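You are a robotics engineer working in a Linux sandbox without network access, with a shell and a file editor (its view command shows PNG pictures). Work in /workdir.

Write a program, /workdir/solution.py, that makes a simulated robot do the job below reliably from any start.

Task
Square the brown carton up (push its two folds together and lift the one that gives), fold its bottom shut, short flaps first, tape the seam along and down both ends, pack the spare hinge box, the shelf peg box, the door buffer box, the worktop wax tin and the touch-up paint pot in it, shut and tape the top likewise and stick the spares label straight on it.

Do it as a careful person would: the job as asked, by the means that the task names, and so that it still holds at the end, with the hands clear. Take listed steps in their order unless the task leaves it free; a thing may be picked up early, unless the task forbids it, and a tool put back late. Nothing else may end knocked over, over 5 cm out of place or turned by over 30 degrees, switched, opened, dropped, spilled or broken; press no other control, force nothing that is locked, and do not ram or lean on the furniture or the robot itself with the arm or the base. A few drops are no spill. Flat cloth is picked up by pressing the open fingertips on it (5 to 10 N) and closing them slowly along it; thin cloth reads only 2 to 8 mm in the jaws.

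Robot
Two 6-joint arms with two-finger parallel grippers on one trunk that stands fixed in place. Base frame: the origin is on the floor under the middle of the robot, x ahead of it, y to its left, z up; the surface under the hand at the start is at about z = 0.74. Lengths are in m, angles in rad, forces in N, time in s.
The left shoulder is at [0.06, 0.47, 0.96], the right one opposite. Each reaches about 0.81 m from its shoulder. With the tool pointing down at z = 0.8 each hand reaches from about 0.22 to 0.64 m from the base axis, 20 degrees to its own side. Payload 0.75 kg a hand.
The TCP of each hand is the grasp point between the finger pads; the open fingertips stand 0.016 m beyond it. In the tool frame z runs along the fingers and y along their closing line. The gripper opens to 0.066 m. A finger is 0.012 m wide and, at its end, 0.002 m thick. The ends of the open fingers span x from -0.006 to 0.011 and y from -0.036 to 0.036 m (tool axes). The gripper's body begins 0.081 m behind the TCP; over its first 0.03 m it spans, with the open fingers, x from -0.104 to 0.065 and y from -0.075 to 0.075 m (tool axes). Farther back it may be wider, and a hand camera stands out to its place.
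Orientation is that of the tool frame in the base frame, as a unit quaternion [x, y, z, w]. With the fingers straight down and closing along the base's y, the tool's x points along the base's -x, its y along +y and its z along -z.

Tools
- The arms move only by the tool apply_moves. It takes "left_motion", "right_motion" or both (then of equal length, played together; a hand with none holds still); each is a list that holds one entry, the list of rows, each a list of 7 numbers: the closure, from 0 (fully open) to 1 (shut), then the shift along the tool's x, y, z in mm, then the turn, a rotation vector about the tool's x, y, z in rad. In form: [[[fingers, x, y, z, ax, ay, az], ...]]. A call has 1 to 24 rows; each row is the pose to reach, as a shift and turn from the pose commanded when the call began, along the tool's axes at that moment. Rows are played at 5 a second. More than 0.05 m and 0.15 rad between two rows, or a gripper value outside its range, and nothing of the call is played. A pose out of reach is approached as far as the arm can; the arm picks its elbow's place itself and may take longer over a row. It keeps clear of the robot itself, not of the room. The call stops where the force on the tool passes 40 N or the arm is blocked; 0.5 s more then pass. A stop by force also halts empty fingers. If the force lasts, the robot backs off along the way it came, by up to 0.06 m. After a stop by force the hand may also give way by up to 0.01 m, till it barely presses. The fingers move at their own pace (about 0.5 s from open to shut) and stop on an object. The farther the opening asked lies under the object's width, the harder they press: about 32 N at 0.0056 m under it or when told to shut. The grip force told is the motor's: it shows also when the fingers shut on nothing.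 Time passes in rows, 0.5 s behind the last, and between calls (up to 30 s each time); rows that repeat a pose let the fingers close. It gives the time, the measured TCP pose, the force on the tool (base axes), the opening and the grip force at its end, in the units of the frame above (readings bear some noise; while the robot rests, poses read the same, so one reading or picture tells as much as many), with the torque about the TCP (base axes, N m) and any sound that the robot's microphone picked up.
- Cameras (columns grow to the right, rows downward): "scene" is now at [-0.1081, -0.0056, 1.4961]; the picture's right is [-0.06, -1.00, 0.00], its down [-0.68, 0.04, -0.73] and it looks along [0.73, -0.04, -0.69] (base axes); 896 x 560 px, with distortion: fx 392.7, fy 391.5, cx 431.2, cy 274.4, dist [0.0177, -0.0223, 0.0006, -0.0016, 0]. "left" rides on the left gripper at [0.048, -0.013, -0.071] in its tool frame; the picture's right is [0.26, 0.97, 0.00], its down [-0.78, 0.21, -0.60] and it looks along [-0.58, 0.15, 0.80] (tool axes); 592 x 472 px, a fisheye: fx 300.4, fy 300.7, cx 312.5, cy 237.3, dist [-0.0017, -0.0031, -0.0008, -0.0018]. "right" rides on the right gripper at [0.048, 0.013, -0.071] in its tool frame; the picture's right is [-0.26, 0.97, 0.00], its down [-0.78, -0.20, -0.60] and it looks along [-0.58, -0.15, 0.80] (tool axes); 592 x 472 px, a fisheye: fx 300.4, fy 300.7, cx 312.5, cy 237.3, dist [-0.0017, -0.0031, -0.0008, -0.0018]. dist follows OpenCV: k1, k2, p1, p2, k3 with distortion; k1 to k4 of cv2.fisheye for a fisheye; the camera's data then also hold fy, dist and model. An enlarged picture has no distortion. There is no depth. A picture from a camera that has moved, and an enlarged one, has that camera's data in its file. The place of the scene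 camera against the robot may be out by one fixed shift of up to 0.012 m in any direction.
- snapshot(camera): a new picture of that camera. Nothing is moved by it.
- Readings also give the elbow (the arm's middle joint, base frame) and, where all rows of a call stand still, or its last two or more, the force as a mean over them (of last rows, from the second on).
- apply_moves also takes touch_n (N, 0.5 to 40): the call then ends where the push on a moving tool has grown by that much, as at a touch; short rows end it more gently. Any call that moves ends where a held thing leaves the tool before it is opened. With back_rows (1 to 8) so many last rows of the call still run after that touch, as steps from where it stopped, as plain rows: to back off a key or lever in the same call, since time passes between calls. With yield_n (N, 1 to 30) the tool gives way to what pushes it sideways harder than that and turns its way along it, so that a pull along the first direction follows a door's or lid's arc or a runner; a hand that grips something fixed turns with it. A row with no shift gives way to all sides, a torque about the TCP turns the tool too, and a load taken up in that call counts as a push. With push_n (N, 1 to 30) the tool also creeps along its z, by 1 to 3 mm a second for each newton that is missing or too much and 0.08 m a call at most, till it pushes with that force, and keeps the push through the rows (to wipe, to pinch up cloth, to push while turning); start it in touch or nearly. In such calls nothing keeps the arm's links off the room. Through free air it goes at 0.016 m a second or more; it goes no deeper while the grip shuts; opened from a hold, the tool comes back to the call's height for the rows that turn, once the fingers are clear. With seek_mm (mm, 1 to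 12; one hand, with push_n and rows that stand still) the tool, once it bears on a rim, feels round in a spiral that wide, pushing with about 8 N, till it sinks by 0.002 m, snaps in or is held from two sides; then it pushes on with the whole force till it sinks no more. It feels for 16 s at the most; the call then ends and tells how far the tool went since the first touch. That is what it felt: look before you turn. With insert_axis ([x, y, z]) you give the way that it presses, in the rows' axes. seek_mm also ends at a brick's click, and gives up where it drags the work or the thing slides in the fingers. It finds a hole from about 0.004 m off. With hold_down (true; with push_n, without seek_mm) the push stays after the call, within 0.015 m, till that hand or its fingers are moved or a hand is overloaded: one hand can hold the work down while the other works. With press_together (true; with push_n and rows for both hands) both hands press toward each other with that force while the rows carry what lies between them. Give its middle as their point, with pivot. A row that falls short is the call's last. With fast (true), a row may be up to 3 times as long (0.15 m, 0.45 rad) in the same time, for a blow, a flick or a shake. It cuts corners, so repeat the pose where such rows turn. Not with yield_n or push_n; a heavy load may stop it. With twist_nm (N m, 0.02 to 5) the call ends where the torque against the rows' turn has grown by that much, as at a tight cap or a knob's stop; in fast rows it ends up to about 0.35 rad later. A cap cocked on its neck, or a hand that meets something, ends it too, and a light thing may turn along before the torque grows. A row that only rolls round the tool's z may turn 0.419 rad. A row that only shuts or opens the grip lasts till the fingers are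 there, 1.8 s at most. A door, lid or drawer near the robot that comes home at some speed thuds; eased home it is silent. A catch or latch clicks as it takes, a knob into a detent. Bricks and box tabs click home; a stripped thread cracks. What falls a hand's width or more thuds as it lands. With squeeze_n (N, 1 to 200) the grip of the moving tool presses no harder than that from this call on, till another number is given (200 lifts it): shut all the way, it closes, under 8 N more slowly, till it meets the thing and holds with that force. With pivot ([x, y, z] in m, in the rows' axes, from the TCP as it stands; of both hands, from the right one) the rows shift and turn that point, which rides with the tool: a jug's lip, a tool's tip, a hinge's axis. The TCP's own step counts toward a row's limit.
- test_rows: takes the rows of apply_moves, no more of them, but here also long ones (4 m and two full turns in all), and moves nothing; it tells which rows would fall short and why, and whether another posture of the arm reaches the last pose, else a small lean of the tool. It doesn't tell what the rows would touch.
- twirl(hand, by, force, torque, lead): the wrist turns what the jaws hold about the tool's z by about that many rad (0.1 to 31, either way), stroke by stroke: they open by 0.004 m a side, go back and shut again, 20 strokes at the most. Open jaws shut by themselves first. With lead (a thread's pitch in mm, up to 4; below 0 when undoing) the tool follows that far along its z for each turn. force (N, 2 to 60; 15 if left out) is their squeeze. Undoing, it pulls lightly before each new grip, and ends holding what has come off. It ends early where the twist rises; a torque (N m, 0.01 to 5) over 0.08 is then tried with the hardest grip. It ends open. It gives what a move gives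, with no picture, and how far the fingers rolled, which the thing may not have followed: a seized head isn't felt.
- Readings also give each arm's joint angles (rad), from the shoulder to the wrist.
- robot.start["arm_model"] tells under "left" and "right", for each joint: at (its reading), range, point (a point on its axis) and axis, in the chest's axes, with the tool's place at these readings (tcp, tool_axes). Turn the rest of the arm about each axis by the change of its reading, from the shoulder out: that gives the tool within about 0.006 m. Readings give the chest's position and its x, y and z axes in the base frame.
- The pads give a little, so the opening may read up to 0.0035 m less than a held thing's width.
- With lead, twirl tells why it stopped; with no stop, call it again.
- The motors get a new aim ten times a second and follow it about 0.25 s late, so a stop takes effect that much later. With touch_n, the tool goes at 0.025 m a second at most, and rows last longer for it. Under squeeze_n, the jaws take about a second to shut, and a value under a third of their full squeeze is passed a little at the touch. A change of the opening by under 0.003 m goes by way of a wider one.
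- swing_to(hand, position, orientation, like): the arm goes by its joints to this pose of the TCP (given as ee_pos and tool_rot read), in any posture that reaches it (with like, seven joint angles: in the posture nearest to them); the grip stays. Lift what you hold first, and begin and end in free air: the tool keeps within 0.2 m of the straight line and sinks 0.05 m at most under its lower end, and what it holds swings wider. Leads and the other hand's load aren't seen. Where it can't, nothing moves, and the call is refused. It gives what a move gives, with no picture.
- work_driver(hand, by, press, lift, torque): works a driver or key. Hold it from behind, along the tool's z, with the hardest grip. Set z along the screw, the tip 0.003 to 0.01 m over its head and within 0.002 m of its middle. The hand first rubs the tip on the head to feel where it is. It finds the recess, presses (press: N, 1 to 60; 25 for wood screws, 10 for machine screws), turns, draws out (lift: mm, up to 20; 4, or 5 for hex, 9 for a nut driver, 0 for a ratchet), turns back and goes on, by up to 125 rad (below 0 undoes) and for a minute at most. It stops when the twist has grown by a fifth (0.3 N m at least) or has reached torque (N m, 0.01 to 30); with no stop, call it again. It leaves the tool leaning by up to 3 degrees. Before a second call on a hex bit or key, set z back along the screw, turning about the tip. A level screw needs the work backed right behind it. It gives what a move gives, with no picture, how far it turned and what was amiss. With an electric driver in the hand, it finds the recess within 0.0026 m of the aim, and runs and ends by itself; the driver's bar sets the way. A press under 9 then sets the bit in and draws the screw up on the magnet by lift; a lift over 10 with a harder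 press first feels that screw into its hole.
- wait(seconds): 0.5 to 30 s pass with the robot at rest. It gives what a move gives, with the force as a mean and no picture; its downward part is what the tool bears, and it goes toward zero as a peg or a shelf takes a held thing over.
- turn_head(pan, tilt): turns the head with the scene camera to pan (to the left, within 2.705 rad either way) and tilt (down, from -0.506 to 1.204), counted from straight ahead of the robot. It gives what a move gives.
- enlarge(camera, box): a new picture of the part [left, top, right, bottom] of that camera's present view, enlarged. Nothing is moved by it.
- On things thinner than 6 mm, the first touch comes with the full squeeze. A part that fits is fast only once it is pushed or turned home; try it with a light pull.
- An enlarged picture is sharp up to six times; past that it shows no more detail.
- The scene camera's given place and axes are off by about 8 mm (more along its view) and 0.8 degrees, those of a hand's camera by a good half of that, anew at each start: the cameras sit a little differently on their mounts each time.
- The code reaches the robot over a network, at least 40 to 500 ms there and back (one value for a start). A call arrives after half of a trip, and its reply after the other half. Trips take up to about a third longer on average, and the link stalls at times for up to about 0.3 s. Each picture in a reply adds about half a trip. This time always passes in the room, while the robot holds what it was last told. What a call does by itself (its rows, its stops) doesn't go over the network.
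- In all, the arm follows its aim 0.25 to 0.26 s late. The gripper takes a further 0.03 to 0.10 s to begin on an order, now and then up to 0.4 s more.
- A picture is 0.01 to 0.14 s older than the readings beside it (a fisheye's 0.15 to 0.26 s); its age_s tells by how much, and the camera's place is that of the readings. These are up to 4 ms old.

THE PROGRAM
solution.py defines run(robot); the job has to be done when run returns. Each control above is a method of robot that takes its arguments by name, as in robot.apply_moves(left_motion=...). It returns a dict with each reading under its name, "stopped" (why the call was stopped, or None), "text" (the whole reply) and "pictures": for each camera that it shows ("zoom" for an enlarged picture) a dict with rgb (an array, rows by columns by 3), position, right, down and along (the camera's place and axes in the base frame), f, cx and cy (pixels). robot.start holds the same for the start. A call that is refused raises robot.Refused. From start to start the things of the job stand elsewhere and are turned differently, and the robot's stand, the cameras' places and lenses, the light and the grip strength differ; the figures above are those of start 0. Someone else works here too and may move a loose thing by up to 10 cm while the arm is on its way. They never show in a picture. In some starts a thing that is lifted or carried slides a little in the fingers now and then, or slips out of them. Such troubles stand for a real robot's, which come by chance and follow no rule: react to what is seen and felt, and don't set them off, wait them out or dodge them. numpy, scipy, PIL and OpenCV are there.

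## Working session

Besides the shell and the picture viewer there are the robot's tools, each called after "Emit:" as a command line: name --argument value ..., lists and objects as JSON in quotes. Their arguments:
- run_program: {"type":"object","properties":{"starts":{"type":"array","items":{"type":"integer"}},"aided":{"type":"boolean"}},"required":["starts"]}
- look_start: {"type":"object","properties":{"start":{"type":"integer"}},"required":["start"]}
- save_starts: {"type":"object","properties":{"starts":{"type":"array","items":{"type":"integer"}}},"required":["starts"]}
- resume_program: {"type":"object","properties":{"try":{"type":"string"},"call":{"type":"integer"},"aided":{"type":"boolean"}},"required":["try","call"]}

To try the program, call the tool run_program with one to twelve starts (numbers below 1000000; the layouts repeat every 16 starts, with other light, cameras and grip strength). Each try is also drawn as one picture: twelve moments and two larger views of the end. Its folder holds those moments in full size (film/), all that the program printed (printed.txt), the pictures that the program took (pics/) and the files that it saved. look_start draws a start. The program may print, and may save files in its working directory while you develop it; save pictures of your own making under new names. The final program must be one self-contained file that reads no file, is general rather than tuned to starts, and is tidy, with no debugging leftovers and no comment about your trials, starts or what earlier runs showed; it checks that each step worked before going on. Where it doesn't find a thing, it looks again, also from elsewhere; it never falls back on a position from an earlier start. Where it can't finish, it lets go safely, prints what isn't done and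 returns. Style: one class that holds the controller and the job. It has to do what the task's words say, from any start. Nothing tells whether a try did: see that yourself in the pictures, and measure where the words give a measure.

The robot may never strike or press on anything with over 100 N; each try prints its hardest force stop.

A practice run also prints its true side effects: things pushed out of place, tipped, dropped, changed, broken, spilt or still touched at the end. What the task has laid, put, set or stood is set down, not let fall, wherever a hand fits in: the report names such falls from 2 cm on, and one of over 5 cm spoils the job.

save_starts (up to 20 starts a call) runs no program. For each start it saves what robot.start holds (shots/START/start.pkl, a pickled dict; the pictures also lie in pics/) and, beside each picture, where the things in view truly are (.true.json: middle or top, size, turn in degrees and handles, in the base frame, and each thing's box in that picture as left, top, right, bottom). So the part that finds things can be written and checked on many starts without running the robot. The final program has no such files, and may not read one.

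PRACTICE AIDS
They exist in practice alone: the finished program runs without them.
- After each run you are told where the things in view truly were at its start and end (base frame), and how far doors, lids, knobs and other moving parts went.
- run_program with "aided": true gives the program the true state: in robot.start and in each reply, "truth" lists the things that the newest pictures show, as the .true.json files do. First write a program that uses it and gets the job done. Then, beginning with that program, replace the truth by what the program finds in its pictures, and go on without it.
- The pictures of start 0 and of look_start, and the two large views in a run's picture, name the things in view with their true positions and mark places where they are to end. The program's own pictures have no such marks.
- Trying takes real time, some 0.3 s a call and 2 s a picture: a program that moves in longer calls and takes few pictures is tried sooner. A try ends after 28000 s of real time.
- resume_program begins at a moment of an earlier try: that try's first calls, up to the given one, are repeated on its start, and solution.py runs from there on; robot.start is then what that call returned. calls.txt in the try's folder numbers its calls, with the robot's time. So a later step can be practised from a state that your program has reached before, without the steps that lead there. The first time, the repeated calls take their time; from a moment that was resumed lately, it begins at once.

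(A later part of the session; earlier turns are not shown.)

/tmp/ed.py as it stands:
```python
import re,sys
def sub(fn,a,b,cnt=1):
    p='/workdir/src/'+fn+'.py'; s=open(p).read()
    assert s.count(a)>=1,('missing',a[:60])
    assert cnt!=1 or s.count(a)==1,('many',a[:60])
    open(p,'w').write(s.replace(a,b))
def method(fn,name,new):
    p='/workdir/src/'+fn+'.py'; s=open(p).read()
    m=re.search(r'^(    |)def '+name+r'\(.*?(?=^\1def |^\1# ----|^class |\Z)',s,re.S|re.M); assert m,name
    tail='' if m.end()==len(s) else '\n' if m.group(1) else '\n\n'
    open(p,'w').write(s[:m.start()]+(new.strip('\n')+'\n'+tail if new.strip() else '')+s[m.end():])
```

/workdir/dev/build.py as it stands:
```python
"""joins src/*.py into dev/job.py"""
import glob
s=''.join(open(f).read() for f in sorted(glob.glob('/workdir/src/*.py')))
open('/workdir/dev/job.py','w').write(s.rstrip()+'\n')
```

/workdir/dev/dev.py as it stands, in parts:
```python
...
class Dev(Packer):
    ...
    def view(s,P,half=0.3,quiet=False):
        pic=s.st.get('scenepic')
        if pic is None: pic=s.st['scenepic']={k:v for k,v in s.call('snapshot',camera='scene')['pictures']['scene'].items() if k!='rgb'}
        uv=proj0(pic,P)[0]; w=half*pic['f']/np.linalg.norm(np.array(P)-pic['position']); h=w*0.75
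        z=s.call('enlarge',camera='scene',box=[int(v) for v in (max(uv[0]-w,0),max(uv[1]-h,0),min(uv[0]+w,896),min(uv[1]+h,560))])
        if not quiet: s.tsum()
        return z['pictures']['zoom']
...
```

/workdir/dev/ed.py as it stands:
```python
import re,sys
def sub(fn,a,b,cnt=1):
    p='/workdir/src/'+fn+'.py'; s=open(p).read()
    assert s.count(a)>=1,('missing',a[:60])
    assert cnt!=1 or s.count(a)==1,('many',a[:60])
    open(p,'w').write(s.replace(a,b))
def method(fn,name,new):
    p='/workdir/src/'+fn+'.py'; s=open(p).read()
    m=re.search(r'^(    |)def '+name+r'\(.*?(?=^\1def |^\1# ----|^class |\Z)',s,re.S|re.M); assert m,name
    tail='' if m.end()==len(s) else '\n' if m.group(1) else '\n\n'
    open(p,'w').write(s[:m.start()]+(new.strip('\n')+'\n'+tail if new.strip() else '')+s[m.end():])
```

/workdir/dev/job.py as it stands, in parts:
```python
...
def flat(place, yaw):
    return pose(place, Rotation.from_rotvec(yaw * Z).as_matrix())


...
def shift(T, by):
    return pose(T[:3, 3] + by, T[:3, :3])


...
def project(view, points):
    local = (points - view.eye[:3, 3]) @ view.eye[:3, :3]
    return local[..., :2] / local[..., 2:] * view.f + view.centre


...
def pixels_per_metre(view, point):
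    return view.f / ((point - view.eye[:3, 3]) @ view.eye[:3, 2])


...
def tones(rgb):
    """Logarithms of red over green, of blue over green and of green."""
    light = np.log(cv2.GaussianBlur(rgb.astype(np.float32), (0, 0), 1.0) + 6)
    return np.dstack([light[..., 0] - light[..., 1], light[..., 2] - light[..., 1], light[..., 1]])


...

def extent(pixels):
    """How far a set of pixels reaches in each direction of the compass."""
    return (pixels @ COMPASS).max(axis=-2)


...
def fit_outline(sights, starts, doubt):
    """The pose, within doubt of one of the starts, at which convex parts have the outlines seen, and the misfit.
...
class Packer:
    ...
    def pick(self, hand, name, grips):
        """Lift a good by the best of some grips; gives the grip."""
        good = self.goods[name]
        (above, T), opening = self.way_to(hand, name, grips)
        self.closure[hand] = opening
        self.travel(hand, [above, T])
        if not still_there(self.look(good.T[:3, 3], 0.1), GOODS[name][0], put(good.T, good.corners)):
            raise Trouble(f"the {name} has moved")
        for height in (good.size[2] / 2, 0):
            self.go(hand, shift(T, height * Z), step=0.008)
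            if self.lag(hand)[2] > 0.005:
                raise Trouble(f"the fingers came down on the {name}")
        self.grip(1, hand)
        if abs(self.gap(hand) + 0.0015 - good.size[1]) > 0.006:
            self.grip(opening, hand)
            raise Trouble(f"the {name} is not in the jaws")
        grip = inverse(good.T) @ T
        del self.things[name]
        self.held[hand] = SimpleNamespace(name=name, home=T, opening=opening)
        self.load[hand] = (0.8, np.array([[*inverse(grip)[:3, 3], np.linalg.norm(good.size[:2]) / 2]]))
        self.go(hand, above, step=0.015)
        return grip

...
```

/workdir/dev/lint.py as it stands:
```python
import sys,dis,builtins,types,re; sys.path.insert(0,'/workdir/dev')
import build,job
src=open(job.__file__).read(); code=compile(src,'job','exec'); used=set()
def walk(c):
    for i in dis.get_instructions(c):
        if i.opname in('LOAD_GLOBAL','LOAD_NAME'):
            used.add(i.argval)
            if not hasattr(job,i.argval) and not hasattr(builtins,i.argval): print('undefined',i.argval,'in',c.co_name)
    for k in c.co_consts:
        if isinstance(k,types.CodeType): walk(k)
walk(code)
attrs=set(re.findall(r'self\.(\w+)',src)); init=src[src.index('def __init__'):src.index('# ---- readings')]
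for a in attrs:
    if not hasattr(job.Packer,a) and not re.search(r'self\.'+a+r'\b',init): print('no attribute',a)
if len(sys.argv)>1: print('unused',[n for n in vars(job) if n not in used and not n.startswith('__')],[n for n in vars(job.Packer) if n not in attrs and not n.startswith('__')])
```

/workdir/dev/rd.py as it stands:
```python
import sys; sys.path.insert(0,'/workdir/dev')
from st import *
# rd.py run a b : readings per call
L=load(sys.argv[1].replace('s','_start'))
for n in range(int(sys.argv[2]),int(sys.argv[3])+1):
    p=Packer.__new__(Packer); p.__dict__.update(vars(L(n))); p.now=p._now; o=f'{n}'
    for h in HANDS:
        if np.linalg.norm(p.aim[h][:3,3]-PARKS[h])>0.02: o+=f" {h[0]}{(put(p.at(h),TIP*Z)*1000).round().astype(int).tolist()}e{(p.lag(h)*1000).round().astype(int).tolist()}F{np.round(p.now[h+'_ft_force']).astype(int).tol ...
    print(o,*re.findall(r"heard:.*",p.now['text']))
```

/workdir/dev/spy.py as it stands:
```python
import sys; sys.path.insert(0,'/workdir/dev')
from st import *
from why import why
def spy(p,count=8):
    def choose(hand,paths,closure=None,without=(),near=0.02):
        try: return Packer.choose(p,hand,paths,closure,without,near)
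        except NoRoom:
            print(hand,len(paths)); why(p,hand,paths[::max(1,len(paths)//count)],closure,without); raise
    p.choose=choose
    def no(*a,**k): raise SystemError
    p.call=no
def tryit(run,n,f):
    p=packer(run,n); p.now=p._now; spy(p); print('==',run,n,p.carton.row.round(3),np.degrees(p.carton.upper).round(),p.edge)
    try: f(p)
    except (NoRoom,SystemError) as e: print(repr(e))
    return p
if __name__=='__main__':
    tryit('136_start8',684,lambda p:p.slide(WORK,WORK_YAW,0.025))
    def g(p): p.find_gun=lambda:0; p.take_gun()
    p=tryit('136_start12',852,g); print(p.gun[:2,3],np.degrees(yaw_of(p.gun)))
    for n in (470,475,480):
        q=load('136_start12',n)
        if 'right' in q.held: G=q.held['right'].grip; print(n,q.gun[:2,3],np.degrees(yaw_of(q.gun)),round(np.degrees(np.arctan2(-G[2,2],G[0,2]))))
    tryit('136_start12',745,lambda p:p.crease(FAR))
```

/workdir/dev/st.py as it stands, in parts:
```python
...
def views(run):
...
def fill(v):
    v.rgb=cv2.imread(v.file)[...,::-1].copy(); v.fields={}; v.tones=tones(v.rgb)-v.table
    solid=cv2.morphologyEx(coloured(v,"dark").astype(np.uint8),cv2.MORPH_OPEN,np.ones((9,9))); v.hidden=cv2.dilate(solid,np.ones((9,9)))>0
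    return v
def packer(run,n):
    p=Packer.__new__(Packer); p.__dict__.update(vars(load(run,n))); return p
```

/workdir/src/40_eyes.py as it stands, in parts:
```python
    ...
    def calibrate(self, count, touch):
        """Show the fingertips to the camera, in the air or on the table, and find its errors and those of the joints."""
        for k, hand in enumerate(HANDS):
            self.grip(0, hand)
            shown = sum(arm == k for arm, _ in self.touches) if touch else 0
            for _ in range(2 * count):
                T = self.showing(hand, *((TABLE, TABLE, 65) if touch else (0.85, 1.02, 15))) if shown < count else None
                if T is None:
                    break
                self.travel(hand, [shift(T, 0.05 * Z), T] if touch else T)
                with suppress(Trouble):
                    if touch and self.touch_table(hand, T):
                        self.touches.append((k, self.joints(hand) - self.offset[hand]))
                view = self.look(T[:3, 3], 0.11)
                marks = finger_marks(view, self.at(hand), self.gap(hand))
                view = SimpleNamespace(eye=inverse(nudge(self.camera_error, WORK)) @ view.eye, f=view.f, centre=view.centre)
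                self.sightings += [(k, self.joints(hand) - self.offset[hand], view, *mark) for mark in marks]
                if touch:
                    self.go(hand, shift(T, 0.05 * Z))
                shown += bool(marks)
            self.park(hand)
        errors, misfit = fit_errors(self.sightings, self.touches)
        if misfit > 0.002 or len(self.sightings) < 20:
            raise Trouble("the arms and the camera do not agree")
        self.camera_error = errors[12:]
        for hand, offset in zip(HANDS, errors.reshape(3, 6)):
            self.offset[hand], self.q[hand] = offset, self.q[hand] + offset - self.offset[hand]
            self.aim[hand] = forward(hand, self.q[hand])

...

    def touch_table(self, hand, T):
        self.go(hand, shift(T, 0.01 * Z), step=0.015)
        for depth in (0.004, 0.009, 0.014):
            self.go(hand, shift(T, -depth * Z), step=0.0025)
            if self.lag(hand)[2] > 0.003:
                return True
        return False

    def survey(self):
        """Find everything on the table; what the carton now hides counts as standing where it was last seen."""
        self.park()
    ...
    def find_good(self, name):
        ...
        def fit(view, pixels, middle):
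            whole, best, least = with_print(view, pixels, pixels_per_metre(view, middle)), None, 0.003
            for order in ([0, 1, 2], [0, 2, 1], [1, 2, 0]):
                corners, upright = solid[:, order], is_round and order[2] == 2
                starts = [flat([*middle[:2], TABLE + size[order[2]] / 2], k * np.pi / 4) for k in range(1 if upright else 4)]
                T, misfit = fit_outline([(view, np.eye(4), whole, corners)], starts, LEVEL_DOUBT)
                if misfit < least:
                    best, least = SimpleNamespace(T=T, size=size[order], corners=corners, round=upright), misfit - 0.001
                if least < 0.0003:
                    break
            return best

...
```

```bash
cd /workdir && python3 - <<'E'
import sys; sys.path.insert(0,'dev')
from ed import *
sub('50_goods','if self.lag(hand)[2] > 0.005:','if self.lag(hand)[2] > 0.011:')
method('40_eyes','touch_table','''    def touch_table(self, hand, T):
        """Lower the fingertips in small steps till they meet the table."""
        self.go(hand, shift(T, 0.01 * Z), step=0.015)
        free = self.now[hand + "_ft_force"][2]
        for depth in (-0.005, 0, 0.004, 0.009, 0.014):
            self.go(hand, shift(T, -depth * Z), step=0.0025)
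            if self.now[hand + "_ft_force"][2] > free + 10 or depth > 0 and self.lag(hand)[2] > 0.003:
                return True
        return False
''')
sub('20_vision','def extent(pixels):','''def with_band(view, pixels, middle):
    """The pixels of a coloured lid with the dark print on the paper band under it."""
    down = np.diff(project(view, np.array([middle, middle - 0.045 * Z])), axis=0)
    hull = cv2.convexHull(np.vstack([pixels, pixels + down]).astype(np.int32))
    under = cv2.fillConvexPoly(np.zeros(view.size[::-1], np.uint8), hull, 1) > 0
    stroke = np.ones((int(0.004 * pixels_per_metre(view, middle)) | 1,) * 2)
    ink = cv2.morphologyEx(view.tones[..., 2], cv2.MORPH_BLACKHAT, stroke) > 0.2
    return np.vstack([pixels, np.argwhere(ink & under)[:, ::-1]])


def extent(pixels):''')
sub('40_eyes','''            for order in ([0, 1, 2], [0, 2, 1], [1, 2, 0]):
''','''            banded = [(with_band(view, whole, middle), [0, 1, 2])] if is_round else []
            for seen, order in [(whole, [0, 1, 2]), *banded, (whole, [0, 2, 1]), (whole, [1, 2, 0])]:
''')
sub('40_eyes','fit_outline([(view, np.eye(4), whole, corners)], starts','fit_outline([(view, np.eye(4), seen, corners)], starts')
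E
python3 dev/lint.py; cat > /tmp/e.py <<'E'
import sys; sys.path.insert(0,'/workdir/dev')
from spy import *
V=views('139_start20')
for k in (197,203,207):
    p=packer('139_start20',k); v=fill(V[k]); p.look=lambda *a:v
    p.things['touch-up paint pot']=(flat([0.295,0.035,0.765],0),np.ones(3)*0.02); g=p.find_good('touch-up paint pot'); print(g.T[:3,3],g.size)
E
OMP_NUM_THREADS=1 python3 /tmp/e.py; grep -E "^\[(5[3-6][0-9]|9[2-4][0-9])\]|gun" runs/139_start28/log.txt | cut -c1-150 | grep -v "^label" | head -30; python3 dev/rd.py 139s28 926 944 | grep '\[' | cut -c1-130; sed -n '/def find_gun/,$p' src/40_eyes.py
```

```text
[0.294  0.0398 0.765 ] [0.042 0.042 0.05 ]
[0.2949 0.0428 0.765 ] [0.042 0.042 0.05 ]
[0.2921 0.0378 0.765 ] [0.042 0.042 0.05 ]
spare hinge  [ 2.  -6.1] -0.1; shelf peg bo [ 3.9 -0.7] -0.4; door buffer  [ 0.9 -3.6] -0.4; worktop wax  [ 4.2 -2.8] 2.3; touch-up pai [ 2.5 -4.2] 10
spare hinge  [-0.9 -5.8] -0.1; shelf peg bo [ 2.  -1.1] -0.4; door buffer  [-1.1 -3.2] -0.5; worktop wax  [ 1.7 -3.2] 2.3; touch-up pai [ 0.1 -3.9] 13
spare hinge  [-1.1 -5.8] -0.0; shelf peg bo [ 2.  -1.1] -0.5; door buffer  [-1.2 -3.3] -0.3; worktop wax  [ 1.7 -3.2] 2.3; touch-up pai [ 0.  -3.9] 13
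spare hinge  [-0.4 -5.6] -0.2; shelf peg bo [ 2.1 -1.1] -0.4; worktop wax  [ 1.7 -3.2] 2.3; label feeder [ 0.8 -4.5] -0.9; tape gun [-9.  -6.4] -0.8; 
shelf peg bo [ 2.1 -1.2] -0.5; worktop wax  [ 1.7 -3.2] 2.3; label feeder [ 0.8 -4.5] -0.9; tape gun [-9.  -6.4] -0.8; touch-up pai [ 2.9 -5.1] -41.6;
shelf peg bo [ 2.1 -1.2] -0.5; worktop wax  [ 1.7 -3.2] 2.3; label feeder [ 0.8 -4.5] -0.9; tape gun [-9.  -6.4] -0.9; touch-up pai [ 3.2 -4.9] -31.6;
[536] Once more, because something has slipped out of the jaws. take_gun:1778 by:751
[548] Once more, because something has slipped out of the jaws. take_gun:1779 see_gun:1788 travel:834 pass_through:855
[551] trim r [-1.  1.  5.] 1 [-1. -0. -2.] 1.69
== see_gun  [567] 996s
== take_gun  [567] 996s
[568] C 0.413 -0.155 48 88 f0.31 e-2,-3,-1 w87.8 t90 |90/90 90/89 90/92 90/90
worktop wax  [ 1.7 -3.2] 2.3; label feeder [ 0.7 -4.4] -0.9; spare hinge  [ 3.9 -6.2] 0.3; touch-up pai [ 2.8 -4.9] -5.0; door buffer  [ 3.2 -2.1] -0.
== see_gun  [670] 1172s
== take_gun  [670] 1172s
worktop wax  [ 1.7 -3.2] 2.3; label feeder [ 0.7 -4.4] -0.8; spare hinge  [ 3.8 -6.2] 0.2; touch-up pai [ 2.8 -4.9] -5.0; door buffer  [ 3.2 -2.1] -0.
== see_gun  [773] 1353s
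== take_gun  [773] 1353s
worktop wax  [ 1.7 -3.2] 2.3; label feeder [ 0.7 -4.4] -0.8; spare hinge  [ 3.9 -6.2] 0.3; touch-up pai [ 2.8 -4.9] -5.0; door buffer  [ 3.2 -2.1] -0.
== see_gun  [894] 1565s
== take_gun  [894] 1565s
[926] Drawing back, because a move fell short: stopped in row 18 (left hand): the arm was blocked; the commanded pose is now the measure shut_and_tape
[931] trim r [5. 4. 2.] 1 [ 0.  1. -1.] -0.83
[944] Stopped because a move fell short: stopped in row 18 (left hand): the arm was blocked; the commanded pose is now the measured one. shut_and_tape
926 l[391,-102,979]e[-69,-49,8]F[-3,1,0]P[0,0,0] r[378,-167,1134]e[-1,3,1]F[-2,-1,0]P[0,0,-10] heard: rip
927 l[388,-104,980]e[-3,-2,1]F[-1,2,1]P[0,0,0] r[377,-165,1168]e[0,2,4]F[-3,-1,-6]P[0,0,0]
928 l[388,-105,981]e[-3,-3,2]F[-1,1,0]P[0,0,0] r[271,-827,1404]e[282,37,-71]F[0,0,-3]P[0,0,0] heard: snap
929 l[388,-106,981]e[-2,-4,2]F[0,1,0]P[0,0,0] r[-25,-867,1480]e[-2,-2,-4]F[0,0,-3]P[0,0,0]
930 l[389,-105,981]e[-1,-3,2]F[-1,1,0]P[0,0,0] r[163,-997,1181]e[0,2,-3]F[0,-1,-4]P[0,0,0]
931 l[389,-105,982]e[-1,-3,3]F[0,0,0]P[0,0,0] r[333,-694,817]e[5,4,2]F[0,-1,-1]P[0,0,0]
932 l[389,-105,982]e[-1,-3,3]F[0,0,0]P[0,0,0] r[328,-696,814]e[0,1,-1]F[-1,1,-1]P[0,0,0]
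933 l[390,-105,982]e[-1,-3,3]F[0,0,1]P[0,0,0] r[331,-708,785]e[3,-10,18]F[0,1,5]P[0,0,0]
934 l[390,-105,982]e[-1,-3,3]F[0,0,0]P[0,0,0] r[332,-709,787]e[0,0,3]F[0,-1,0]P[0,0,0]
935 l[390,-105,982]e[-1,-3,3]F[0,-1,-1]P[0,0,0] r[302,-711,849]e[1,1,7]F[1,-2,-1]P[0,0,0]
936 l[391,-106,984]e[1,0,2]F[0,0,-1]P[0,0,0] r[301,-711,849]e[0,1,7]F[1,-1,-1]P[0,0,0]
937 l[370,-79,1049]e[1,0,14]F[1,-3,-1]P[0,0,0] r[301,-711,849]e[0,1,7]F[0,-1,-2]P[0,0,0]
938 r[301,-711,849]e[0,1,7]F[0,-1,0]P[0,0,0]
939 r[301,-710,849]e[0,2,7]F[1,-2,-1]P[0,0,0]
940 r[297,-872,917]e[0,-2,9]F[-1,-1,-1]P[0,0,0]
941 r[263,-914,971]e[-1,-1,-1]F[0,-1,-1]P[0,0,0]
    def find_gun(self):
        def fit(view, pixels, middle):
            scale = pixels_per_metre(view, middle)
            blue = blobs(coloured(view, "bluish"), 2, (0.03 * scale) ** 2)
            away = [sight(view, part.mean(axis=0), middle[2]) - middle for part in blue]
            hubs, handles = ([k for k, d in enumerate(away) if near < np.linalg.norm(d) < far] for near, far in ((0, 0.06), (0.09, 0.17)))
            if hubs and handles:
                parts = [(pixels, drum(0.106, 0.05) + ROLL), (blue[hubs[0]], drum(0.072, 0) + ROLL + 0.024 * Z),
                         (blue[handles[0]], block([0.124, 0.02, 0.03]) + HANDLE)]
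                start = along(flat(middle, np.arctan2(*-away[handles[0]][1::-1]) - 0.2), -ROLL * [1, 1, 0])
                T, misfit = fit_outline([(view, np.eye(4), *part) for part in parts], [start], LEVEL_DOUBT)
                return T if misfit < 0.003 else None

        self.gun = self.search("tape gun", "tape", TABLE + 0.029, fit, 0.24)
        self.note_gun()

    def note_gun(self):
        for name, (middle, half) in GUN_PARTS.items():
            self.things[name] = (along(self.gun, middle), np.array(half))
```

```bash
cd /workdir; ls; wc -l src/*.py dev/*.py; cat solution.py; cat dev/dev.py
```

```text
dev
pics
runs
shots
solution.py
src
start0
tmp
    86 src/00_head.py
   211 src/10_geom.py
   317 src/20_vision.py
   285 src/30_motion.py
   215 src/40_eyes.py
   138 src/50_goods.py
   289 src/60_carton.py
   214 src/70_flaps.py
   129 src/75_tape.py
   134 src/80_pack.py
   110 src/90_job.py
   168 dev/base.py
     8 dev/box.py
     4 dev/build.py
    38 dev/cal0.py
    16 dev/col.py
   136 dev/ctl.py
   232 dev/dev.py
    41 dev/dry.py
    11 dev/ed.py
    10 dev/fake.py
    19 dev/gun.py
  2128 dev/job.py
    47 dev/kin.py
    23 dev/lag.py
    35 dev/lag2.py
    26 dev/layouts.py
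    15 dev/lint.py
    11 dev/mg.py
    14 dev/mo.py
    91 dev/mock.py
    21 dev/mont.py
    12 dev/ov.py
     9 dev/rd.py
    13 dev/rect.py
    25 dev/rep.py
    11 dev/scan1.py
    17 dev/scan2.py
    21 dev/scan3.py
     7 dev/scan4.py
    24 dev/spy.py
    25 dev/st.py
   133 dev/steps.py
    26 dev/tips.py
    19 dev/tips2.py
    23 dev/vis.py
    12 dev/why.py
  5599 total
import sys; sys.path.insert(0,'/workdir/dev')
from dev import *
def run(robot): full(robot,fn=experiment)
"""development wrapper round job.Packer: state per call, truth, debug pictures"""
import sys,os,glob,pickle,json,time; sys.path.insert(0,'/workdir/dev')
import build
from job import *
import job
np.set_printoptions(precision=4,suppress=True,linewidth=170)
from base import project as proj0
D=np.radians
class Dev(Packer):
    verbose=False
    SKIP=('robot','now','n','_v')
    def __init__(s,robot,resume=None):
        s.n=0; s.truth={}; s.st={}
        Packer.__init__(s,robot); s.settruth(robot.start)
        if resume and robot.start['clock']>0:
            s.n=resume[1]; st={}
            with open(glob.glob(f'/workdir/runs/{resume[0]}*/state.pkl')[0],'rb') as fh:
                while True:
                    try: k,v=pickle.load(fh); st[k]=v
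                    except Exception: break
            for k in sorted(st):
                if k<s.n:
                    with open('state.pkl','ab') as g: pickle.dump((k,st[k]),g)
            s.__dict__.update(pickle.loads(st[s.n]))
    def settruth(s,r):
        if isinstance(r.get('truth'),list):
            s.truth={t['name']:t for t in r['truth']}; s.st.setdefault('seen',{}).update(s.truth)
    def save(s):
        with open('state.pkl','ab') as f: pickle.dump((s.n,pickle.dumps({'_now':{k:v for k,v in s.now.items() if k not in('pictures','truth')},**{k:v for k,v in s.__dict__.items() if k not in s.SKIP and k!='_now'}})),f)
    def call(s,name,**kw):
        s.n+=1
        try: r=Packer.call(s,name,**kw)
        except NoRoom: s.n-=1; raise
        if name in('snapshot','enlarge'): s.settruth(r)
        s.save()
        if s.__class__.watch and name in('apply_moves','wait') and 'travel' not in [f.function for f in __import__('inspect').stack(0)]:
            now=s.now; s.view(s.__class__.watch[0],s.__class__.watch[1],True); s.now=now; fr=[sys._getframe(k) for k in range(1,8) if len(__import__('inspect').stack(0))>k]
            fr=next((f for f in fr if f.f_code.co_name not in('play','move','go','by','grip','call','wrapped')),fr[-1]); s.brief(f'{fr.f_code.co_name[:6]}:{fr.f_lineno}')
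        return r
    watch=None; split=False
    def gun_truth(s):
        t=s.truth.get('blue tape gun'); G0=s.at('right')@inverse(s.held['right'].grip)
        if not t or 'handles' not in t: return None
        c=np.array(t['centre']); h=np.array(t['handles'][0])
        def res(x):
            R=Rotation.from_rotvec(x).as_matrix()@G0[:3,:3]
            return np.r_[(R@[-0.0943,-0.0168,-0.004]-(h-c))/0.0005,wrap(np.arctan2(R[1,0],R[0,0])-D(t['yaw']))/0.008*np.hypot(R[0,0],R[1,0]),(np.arccos(np.clip(R[2,2],-1,1))-D(t['tilt']))/0.008]
        return pose(c,Rotation.from_rotvec(least_squares(res,np.zeros(3)).x).as_matrix()@G0[:3,:3])
    def rollers(s):
        _,f,n=s.frame(); A=np.array([f,n,Z]); o=''; O=s.top(); t=s.truth.get('brown carton')
        for tag,G in (('est',s.at('right')@inverse(s.held['right'].grip)),('true',s.gun_truth())):
            if G is None: continue
            if tag=='true' and t:
                f=min((k*heading(D(t['yaw'])) for k in (1,-1)),key=lambda v:-v@f); n=np.cross(Z,f); A=np.array([f,n,Z]); c=np.array(t['centre'])
                O=min((c+k*(WIDTH+BOARD/2)*n for k in (1,-1)),key=lambda v:np.linalg.norm(v-O)); O[2]=s.top()[2]
            o+=f"{tag}{(A@(put(G,ROLLER)-O)*1000).round().astype(int).tolist()}p{np.degrees(np.arctan2(-G[2,0],G[:3,0]@f)):.0f}w{np.degrees(G[:3,2]@f):.0f},{np.degrees(G[2,2]):.0f} ".replace(', ',',')
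        return o+f"g{s.gap('right')*1000:.1f}"
    def move(s,paths,push=None,**kw):
        if not s.split or any(isinstance(p,np.ndarray) for p in paths.values()): return Packer.move(s,paths,push=push,**kw)
        n=min(len(p) for p in paths.values()); F={h:np.broadcast_to((push or {}).get(h,0.0),(len(p),3)) for h,p in paths.items()}
        for k in range(0,n,s.split): Packer.move(s,{h:p[k:min(k+s.split,n)] for h,p in paths.items()},push={h:F[h][k:min(k+s.split,n)] for h in paths},**kw)
    def peek(s,P,way,hands=HANDS):
        """hand camera picture of a point from the side that way points to"""
        for h in hands:
            cam=np.array([0.048,-0.013 if h=='left' else 0.013,-0.071]); out=[]
            for d,az,el,dip,tw,roll in product((0.2,0.26),(0,30,-30,50,-50),(35,50),(80,60,40),(0,50,-50,100,-100),(1,-1)):
                w=heading(np.arctan2(way[1],way[0])+rad(az)); eye=P+d*dipped(w,-el); g=heading(np.arctan2(-w[1],-w[0])+rad(tw))
                T=along(tool(eye,dipped(g,dip),roll*np.cross(Z,g)),-cam)
                if (T[:3,:3]@[-0.58,0,0.8])@unit(P-eye)>0.85: out.append([T])
            try: T=s.choose(h,out,0,near=0.03)
            except NoRoom: continue
            s.closure[h]=0.0; w=Dev.watch; Dev.watch=None; s.travel(h,T); pic=s.call('snapshot',camera=h)['pictures'][h]; d=P-pic['position']
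            v=np.array([d@pic['right'],d@pic['down'],d@pic['along']]); r=np.hypot(*v[:2]); uv=v[:2]/r*np.arctan2(r,v[2])*pic['f']+[pic['cx'],pic['cy']]
            s.call('enlarge',camera=h,box=[int(x) for x in (max(uv[0]-130,0),max(uv[1]-100,0),min(uv[0]+130,592),min(uv[1]+100,472))]); s.park(h); Dev.watch=w; return
        print('no peek')
    def ends(s):
        _,f,n=s.frame()
        for k in (1,-1): s.peek(s.top()+k*0.124*f-0.03*Z,k*f,HANDS[::k])
    def brief(s,tag):
        T=s.truth; c=T.get('brown carton'); inv=s.carton.height!=UPRIGHT; names=('left','front','right','back') if inv else ('right','front','left','back')
        fl=' '.join('-' if v is None else f'{v:.0f}' for v in [T.get(f'brown carton {n} {"bottom" if inv else "top"} flap',{}).get('now') for n in names])
        h=' '.join(f"{h[0]}{(s.lag(h)*1000).round().astype(int).tolist()}F{np.round(s.now[h+'_ft_force']).astype(int).tolist()}".replace(' ','') for h in HANDS if np.linalg.norm(s.aim[h][:3,3]-PARKS[h])>0.02)
        g=T.get('blue tape gun')
        if g and getattr(s.held.get('right'),'name','')=='tape gun' and 'grip' in vars(s.held['right']):
            h=h[h.index('r['):]+' '+s.rollers()
        print(f"{s.n} {tag} {s.carterr()} [{fl}] {h}",*re.findall(r"heard:.*",s.now['text']))
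    def look(s,middle,half):
        v=Packer.look(s,middle,half)
        with open('views.pkl','ab') as f: pickle.dump(SimpleNamespace(eye=v.eye,f=v.f,centre=v.centre,size=v.size,table=s.table_tones,n=s.n,truth=s.truth,q={h:s.joints(h) for h in HANDS},gap={h:s.gap(h) for h in HANDS},middle=middle,half=half),f)
        s._v=v; return v
    def do(s,f,*a):
        try: f(*a); s.mark(f.__name__)
        except Trouble as e:
            import traceback; print('TROUBLE',f.__name__,e,[(t.name,t.lineno) for t in traceback.extract_tb(e.__traceback__)][1:4]); s.show(); s.look(WORK+0.1*Z,0.3); raise SystemExit
    def mark(s,tag): s.save(); print(f'== {tag} [{s.n}]')
    def show(s,tag='',hands=HANDS):
        o=f'[{s.n}] {tag}'
        for h in ([hands] if isinstance(hands,str) else hands):
            o+=f' | {h[0]} {s.at(h)[:3,3].round(3)} e{(s.lag(h)*1000).round(1)} {np.degrees(np.linalg.norm(turn_between(s.at(h),s.aim[h]))):.1f}d F{np.round(s.now[h+"_ft_force"])} g{s.gap(h)*1000:.1f}'
        for l in s.now['text'].split('\n'):
            if not l.startswith(('clock','left_','right_','chest','head pan','left joints','right joints','stops so')) and 'f, cx and cy' not in l: o+=' // '+l
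        print(o)
    def view(s,P,half=0.3,quiet=False):
        pic=s.st.get('scenepic')
        if pic is None: pic=s.st['scenepic']={k:v for k,v in s.call('snapshot',camera='scene')['pictures']['scene'].items() if k!='rgb'}
        uv=proj0(pic,P)[0]; w=half*pic['f']/np.linalg.norm(np.array(P)-pic['position']); h=w*0.75
        z=s.call('enlarge',camera='scene',box=[int(v) for v in (max(uv[0]-w,0),max(uv[1]-h,0),min(uv[0]+w,896),min(uv[1]+h,560))])
        if not quiet: s.tsum()
        return z['pictures']['zoom']
    def tsum(s):
        T=s.truth; g=lambda n:T.get("brown carton "+n,{}).get("now"); c=T.get("brown carton")
        f=lambda e:" ".join(k[0].upper()+str(g(k+" "+e+" flap")) for k in ("left","right","front","back") if g(k+" "+e+" flap") is not None)
        print(f"   T[{s.n}] wall",s.wall(),"| bot",f("bottom"),"| top",f("top"),"|","" if not c else (c["centre"],c["yaw"],c["tilt"]))
    def wall(s):
        g=lambda n:s.truth.get("brown carton "+n,{}).get("now")
        return g("left wall") or g("right wall") or (g("back wall") and round(180-g("back wall"),1))
    def true_things(s):
        for n,t in s.st['seen'].items():
            if 'size' in t and 'centre' in t and not n.startswith('brown') and n!='spares label':
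                s.things[n]=(flat(t['centre'],D(t['yaw'])),np.array(t['size'])/2)
    def lying(s):
        t=s.truth['brown carton']; a=heading(D(t['yaw'])); return np.array([*t['centre'][:2],0.74]),a,np.cross(Z,a)
    def choose(s,hand,paths,closure=None,without=(),**kw):
        try: return Packer.choose(s,hand,paths,closure,without,**kw)
        except Trouble:
            names=['table']+[n for n in s.things if n not in without]+['other']
            for p in paths[:4*s.verbose]:
                room,tr=best_track(hand,p)
                c=None if tr is None else s.clearances(hand,tr,closure,('table',*without)).min(axis=0)
                print('# room',round(room,2),None if tr is None else (len(tr),{n:round(float(v),3) for n,v in zip(names,c) if v<0.01}))
            raise
    def see_carton(s,*a,**k):
        k0=k.get('least',0.2); t0=time.time()
        try: v=Packer.see_carton(s,*a,**k)
        finally:
            v=s.__dict__.pop('_v'); 
            lines=carton_points(carton_lines(v,s.faces(),s.carton.row,s.carton.height),[s.carton.row],s.carton.height)[0]
            s.overlay(v,lines); r=s.carton.row
            print(f'[{s.n}] C {r[0]:.3f} {r[1]:.3f} {np.degrees(r[2]):.0f} {np.degrees(r[3]):.0f} f{edge_fit(v,lines):.2f} {s.carterr()}{s.flaperr()}')
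        return v
    def overlay(s,v,lines):
        im=v.rgb.copy()
        for l in project(v,lines): cv2.line(im,tuple((l[0]*16).astype(int)),tuple(((l[0]+0.4*(l[1]-l[0]))*16).astype(int)),(0,255,255),1,cv2.LINE_AA,4)
        cv2.imwrite(f'o{s.n:04d}.jpg',im[...,::-1])
    def flaperr(s):
        if s.carton.height is None: return ''
        inv=s.carton.height==INVERTED; names=('left','front','right','back') if inv else ('right','front','left','back')
        t=[s.truth.get(f'brown carton {n} {"bottom" if inv else "top"} flap',{}).get('now') for n in names]
        return ' |'+' '.join(f'{np.degrees(b):.0f}/'+('-' if v is None else f'{v:.0f}') for b,v in zip(s.carton.upper,t))
    def carterr(s):
        t=s.truth.get('brown carton')
        if t is None: return '?'
        x,y,yaw,ph=s.carton.row; w=s.wall()
        if s.carton.height is None: return f"e{(x-t['centre'][0])*1000:.0f},{(y-t['centre'][1])*1000:.0f},{np.degrees(yaw)-t['yaw']:.0f} w{w} t{t['tilt']}"
        d=min((np.array([x,y])+k*(WIDTH*heading(yaw+ph)+BOARD/2*heading(yaw+np.pi/2))[:2]-t['centre'][:2] for k in (1,-1)),key=np.linalg.norm)
        return f"e{d[0]*1000:.0f},{d[1]*1000:.0f},{np.degrees(wrap(yaw-D(t['yaw']),np.pi)):.0f} w{w} t{t['tilt']}"
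    def report(s):
        for n,(T,h) in s.things.items():
            t=s.st.get('seen',{}).get({'tape gun':'blue tape gun'}.get(n,n))
            if n=='tape gun': T=s.gun
            if n=='label feeder': t=s.st.get('seen',{}).get('spares label'); T=s.label@flat([0,0,0],-np.pi/2)
            if t and 'centre' in t: print(n[:12],((T[:3,3]-t['centre'])*1000).round(1)[:2],round(float(np.degrees(wrap(yaw_of(T)-D(t['yaw']),np.pi))),1),end='; ')
        print('edge',round(s.edge,3),round(s.left_edge,3),'leaflet',s.things['leaflet'][0][:2,3].round(2),round(np.degrees(yaw_of(s.things['leaflet'][0]))),s.things['leaflet'][1].round(2))
    def true_up(s,h):
        e=s.lag(h); n=s.n; Packer.true_up(s,h)
        if s.n>n: print(f'[{n}] trim {h[0]}',(e*1000).round(),s.n-n,(s.lag(h)*1000).round(),s.q[h][4].round(2))
    def touch_table(s,h,T):
        try: return Packer.touch_table(s,h,T)
        finally: print(f'[{s.n}] touch {h} {T[:2,3].round(2)} z {(finger_ends(s.at(h),s.gap(h))[:,2].min()-0.74)*1000:.1f} lag {s.lag(h)[2]*1000:.1f} F {np.round(s.now[h+"_ft_force"])}')

def full(robot,resume=None,fn=None):
    """whole job; details to log.txt, only troubles printed"""
    import builtins,traceback,dev
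    log=open('log.txt','w',buffering=1); s=Dev(robot,resume); t0=time.time(); real=builtins.print
    def quiet(*a,**k): real(*a,**k,file=log)
    def loud(*a,**k):
        e=sys.exc_info()[1]; where=[] if e is None else [f'{t.name}:{t.lineno}' for t in traceback.extract_tb(e.__traceback__) if t.name not in('insist','attempt','work','wrapped','call','play','check_move','move','go')][:5]
        for f in (log,sys.stdout): real(f'[{s.n}]',*[str(x).split(' Not done')[0][:130] for x in a],*where,file=f)
    dev.print=quiet; job.print=loud
    for name in 'survey clear_table clear_away lay_ready push_folds stand_up square slide shut_short_flaps shut_long_flaps take_gun see_gun tape_seam turn_over spread_long_flaps pack take_label lay_label label_carton'.split():
        def wrapped(self,*a,_f=getattr(Packer,name),_n=name):
            r=_f(self,*a); self.save(); quiet(f'== {_n} {a[0] if _n in("pack","clear_away") else ""} [{self.n}] {time.time()-t0:.0f}s')
            if _n=='survey': self.report()
            if _n=='tape_seam':
                real(f'[{self.n}] tape',self.heard.replace('heard:','|').replace('rip, ','r').replace('rip','r'))
                if Dev.peeks: self.ends(); self.save()
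            if _n=='pack' and a[0] in self.truth: quiet((inverse(self.berth(a[0]))@np.r_[self.truth[a[0]]['centre'],1]*1000).round()[:3],self.truth[a[0]].get('tilt'),round(self.drift,4))
            return r
        wrapped.__name__=name; setattr(Dev,name,wrapped)
    try: (fn or Packer.work)(s)
    except Exception: real(f'[{s.n}]',traceback.format_exc()[-700:])
    s.look(WORK+0.05*Z,0.3); real(f'{time.time()-t0:.0f}s real')
Dev.peeks=True
def tape_log(s,tag):
    _,f,n=s.frame(); Packer.look(s,s.top()+0.05*Z,0.25); t=s.truth.get('brown carton'); F=np.array(s.now['right_ft_force']); d='?'
    if t:
        c=np.array(t['centre']); s.st.setdefault('c0',c); d=f"{(c-s.st['c0'])@f*1000:.0f}"
    print(f"  T{s.n} {tag} {s.rollers()} F{F@f:.0f},{F[2]:.0f} d{d} L{s.lag('left')@f*1000:.0f},{s.now['left_ft_force'][2]:.0f}",s.now['text'].count('short by')*'!',s.heard.replace('heard:','').replace('rip','r').replace(', ','').replace(' ',''))
def roll_logged(s,marks,effort=1.0):
    if marks==TAPE_OVER[1:]: s.st.pop('c0',None)
    heard=''; marks=list(marks)
    if (-116,-48,29,0,5,0) in marks:
        i=marks.index((-116,-48,29,0,5,0)); marks.insert(i,(-116,-30,29,0,5,0))
    for m in marks:
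        h=Packer.roll_tape(s,[m],effort); heard+=h; tape_log(s,f'{m[0]},{m[1]}')
    s.heard=heard; return heard
def hook_pose(s):
    (_,f,n),T=s.frame(),s.aim['left']
    R=turned(T,T[:3,2],rad(21)*np.sign(np.cross(T[:3,2],f)@-Z),T[:3,3]); near,far=sorted(finger_ends(R).reshape(2,4,3).mean(axis=1),key=lambda e:e@f)
    H=resting(R,s.top()[2]-near[2]+far[2]); return shift(H,(s.top()+(LENGTH+BOARD)*f+0.045*n-far)*[1,1,0])
def hook(s):
    (_,f,n),T=s.frame(),s.aim['left']; H=hook_pose(s)
    s.go('left',[shift(T,0.03*Z+0.03*n),shift(H,0.045*Z+0.012*f)],step=0.015)
    s.go('left',[shift(H,0.005*Z+0.012*f),shift(H,0.005*Z-0.002*f)],step=0.005); s.go('left',H,push=-24*Z,step=0.004)
def topple(s,name):
    good=s.find_good(name); lean=np.arctan2(*good.size[1:])+rad(10); tilts=[nudge(np.array([0,0,0,k*lean,0,0])) for k in (1,-1)]
    rise=-put(tilts[0],good.corners)[:,2].min()-good.size[2]/2+0.012*(lean>1)
    spots=s.free_spots(name,np.arange(0.3,0.52,0.02),np.arange(0.15,0.47,0.02))
    s.shift_good('left',name,[flat(p+rise*Z,y)@t for p,y,t in product(spots[:5],rad(np.arange(0,360,30)),tilts)],0.013); s.park()
    s.find_good(name); print('toppled',name,s.goods[name].size,s.truth.get(name))
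def experiment(s):
    k=int(np.random.default_rng().integers(12)); use=k%2; print('variant',k); job.print('hook' if use else 'aside','topple'*(k<4))
    base=hook if use else Packer.hold_aside
    def aside(s): base(s); tape_log(s,'aside')
    Dev.hold_aside=aside; Dev.roll_tape=roll_logged
    def ready(s):
        Packer.get_ready(s)
        for name in ('touch-up paint pot','door buffer box','shelf peg box')*(k<4):
            try: topple(s,name); s.right_good(name); print('righted',name,s.n,s.truth.get(name))
            except Trouble as e: job.print('topple',name,e); s.withdraw(); s.survey()
    Dev.get_ready=ready
    Packer.work(s)
```

```bash
cd /workdir; cat src/75_tape.py
```

```text
    # ---- the tape ----

    def gun_pose(self, roller, pitch, ahead):
        """The tool pose that brings the held gun's roller to a point, its nose pitched down by so many degrees."""
        u, v = dipped(ahead, pitch), dipped(ahead, pitch - 90)
        return along(pose(roller, np.column_stack([u, v, np.cross(u, v)])), -ROLLER) @ self.held["right"].grip

    def note_grip(self, grip):
        self.held["right"].grip = grip
        self.load["right"] = (4.5, np.c_[put(inverse(grip), GUN_BALLS[:, :3]), GUN_BALLS[:, 3]])
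        self.nose["right"] = put(inverse(grip), ROLLER)

    def take_gun(self):
        """Lift the tape gun by its handle, and see how it hangs."""
        self.find_gun()
        home = self.gun if self.gun_home is None else self.gun_home
        dips = (31, 36, 41, 46, 51) if self.carton.height == INVERTED else (41, 36, 46, 51, 56)
        paths = [[shift(self.gun @ grip, 0.07 * Z), self.gun @ grip, home @ grip]
                 for grip in (tool(GUN_GRIP + ahead * X, dipped(X, dip), Y) for ahead, dip in product((0, 0.012), dips))]
        _, T, back = self.choose("right", paths, 0, (*GUN_PARTS, "left"), near=0.008)
        self.closure["right"] = 0.0
        self.travel("right", [shift(T, 0.07 * Z), T])
        if not still_there(self.look(put(self.gun, ROLL), 0.14), "bluish", put(self.gun, drum(0.072, 0) + ROLL + 0.024 * Z)):
            raise Trouble("the tape gun has moved")
        self.go("right", T, step=0.01)
        self.grip(1, "right")
        if not 0.012 < self.gap("right") < 0.03:
            self.grip(0, "right")
            raise Trouble("the tape gun is not in the jaws")
        for name in GUN_PARTS:
            del self.things[name]
        self.held["right"] = SimpleNamespace(name="tape gun", home=back, opening=0)
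        self.gun_home = home
        self.note_grip(inverse(self.gun) @ T)
        self.by("right", 0.16 * Z, step=0.02)
        self.see_gun()

    def gun_seat(self):
        """Where the middle of the gun's grip is on the tool."""
        return along(inverse(self.held["right"].grip), GUN_GRIP)

    def fit_gun(self, spread):
        """A view of the held gun, how far off its seat the edges of its side plate and its roll show it, and the fit."""
        arcs = [drum(diameter, 0)[2:17] + ROLL - 0.025 * Z for diameter in (0.106, 0.072)]
        lines = dashes([edge for line in (GUN_PLATE, *arcs) for edge in zip(line, line[1:])]) - GUN_GRIP
        seat = self.at("right") @ self.gun_seat()
        view = self.look(put(seat, [0.13, 0, 0]), 0.19)
        view.hidden[:] = False
        return view, *fit_edges(view, lambda rows: np.array([put(seat @ nudge(row), lines) for row in rows]), np.zeros(6), spread)

    def see_gun(self):
        """Find how the gun sits in the jaws, from views of it in a few poses."""
        seat, plate, sights = self.gun_seat(), GUN_PLATE - GUN_GRIP, []
        for yaw in (45, 15, 65, 30):
            with suppress(NoRoom):
                self.travel("right", self.choose("right", [[self.gun_pose(np.array([0.5, y, z]), 55, heading(rad(yaw)))]
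                                                           for y, z in product((-0.15, -0.25, -0.35), (0.98, 1.03))]))
                (view, off, fit), T = self.fit_gun([0.008, 0.006, 0.008, 0.05, 0.25, 0.06]), self.at("right")
                if fit > 0.3:
                    sights.append((view, T, project(view, put(T @ seat @ nudge(off), plate)), plate))
            if len(sights) > 1:
                S, misfit = fit_outline(sights, [seat], np.array([0.003, 0.001, 0.003, 0.02, 0.08, 0.02]))
                if misfit < 0.003:
                    return self.note_grip(inverse(along(S, -GUN_GRIP)))
        raise Trouble("the tape gun is not to be seen in the hand")

    def follow_gun(self):
        """Take note of how far the gun has swung sideways in the jaws."""
        _, off, fit = self.fit_gun([0.004, 0.002, 0.001, 0.1, 0.25, 0.15])
        if fit > 0.3 and abs(off[4]) > 0.02:
            self.note_grip(inverse(along(self.gun_seat() @ nudge(off * [0, 0, 0, 0, 0.8, 0]), -GUN_GRIP)))

    def return_gun(self):
        home = self.held["right"].home
        self.set_down("right", [shift(home, 0.08 * Z), home])
        self.nose["right"], self.gun, self.gun_home = TIP * Z, self.gun_home, None
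        self.note_gun()

    def tape_path(self, marks):
        f, yaw = self.frame()[1], self.carton.row[2]
        return [self.gun_pose(self.top() + (x * f + z * Z) / 1000, pitch, heading(yaw + rad(skew))) for x, z, pitch, skew, _, _ in marks]

    def roll_tape(self, marks, effort=1.0):
        """Lead the roller along marks, and tell what was heard meanwhile."""
        self.heard, f = "", self.frame()[1]
        self.go("right", self.tape_path(marks), [effort * (ahead * f + up * Z) for *_, ahead, up in marks], step=0.006, turn=0.04)
        return self.heard

    def start_tape(self):
        """Press the roller on the far wall till the roll is heard to give, and go up over the edge; tells if the tape held."""
        self.roll_tape(TAPE_OVER[1:])
        for effort, higher in ((1, 0), (1.25, 4), (1.5, 8)):
            self.follow_gun()
            marks = [(x, z + higher, *rest) for x, z, *rest in TAPE_IN]
            if "rip" in self.roll_tape(TAPE_OVER[1:] + marks, effort):
                heard = self.roll_tape(TAPE_UP, effort)
                self.follow_gun()
                return "rip" in heard + self.roll_tape(TAPE_ON) and "snap" not in heard + self.heard
            self.roll_tape(marks[:1] + TAPE_OVER[1:])
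        raise Trouble("the tape does not catch")

    def hold_aside(self):
        """The left hand leaves the seam, and holds the carton beside it."""
        (_, f, n), T = self.frame(), self.aim["left"]
        aside = shift(T, 0.06 * n + 0.05 * f)
        self.go("left", [shift(T, 0.03 * Z + 0.03 * n), shift(aside, 0.03 * Z), shift(aside, 0.005 * Z)], step=0.012)
        self.go("left", aside, push=-24 * Z, step=0.004)

    def is_taped(self):
        """Whether tape shows all along the seam and down the near wall."""
        view, f = self.find_folded_carton(), self.frame()[1]
        seam = sample(coloured(view, "tape"), project(view, self.top() + np.linspace(0.114, -0.114, 20)[:, None] * f))
        leg = self.top() - (LENGTH + BOARD) * f - np.linspace(0.014, 0.038, 9)[:, None] * Z
        return seam.mean() > 0.9 and sample(coloured(view, "shaded tape"), project(view, leg)).mean() > 0.8

    def tape_seam(self):
        """Tape up the far wall, along the seam and down the near wall, while the left hand holds the flaps."""
        self.insist(self.take_gun, partial(self.withdraw, "right"))
        self.see_carton(0.008, 3, 2)
        self.travel("right", self.tape_path(TAPE_OVER + TAPE_IN + TAPE_UP + TAPE_ON + TAPE_OFF))
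        self.go("left", self.aim["left"], push=-22 * Z)
        held = self.start_tape()
        self.hold_aside()
        self.roll_tape(TAPE_OFF)
        self.by("left", 0.04 * Z + 0.03 * self.frame()[2], step=0.012)
        self.return_gun()
        if not (self.is_taped() and held):
            raise Trouble("the tape does not run along the seam and down both ends")
```

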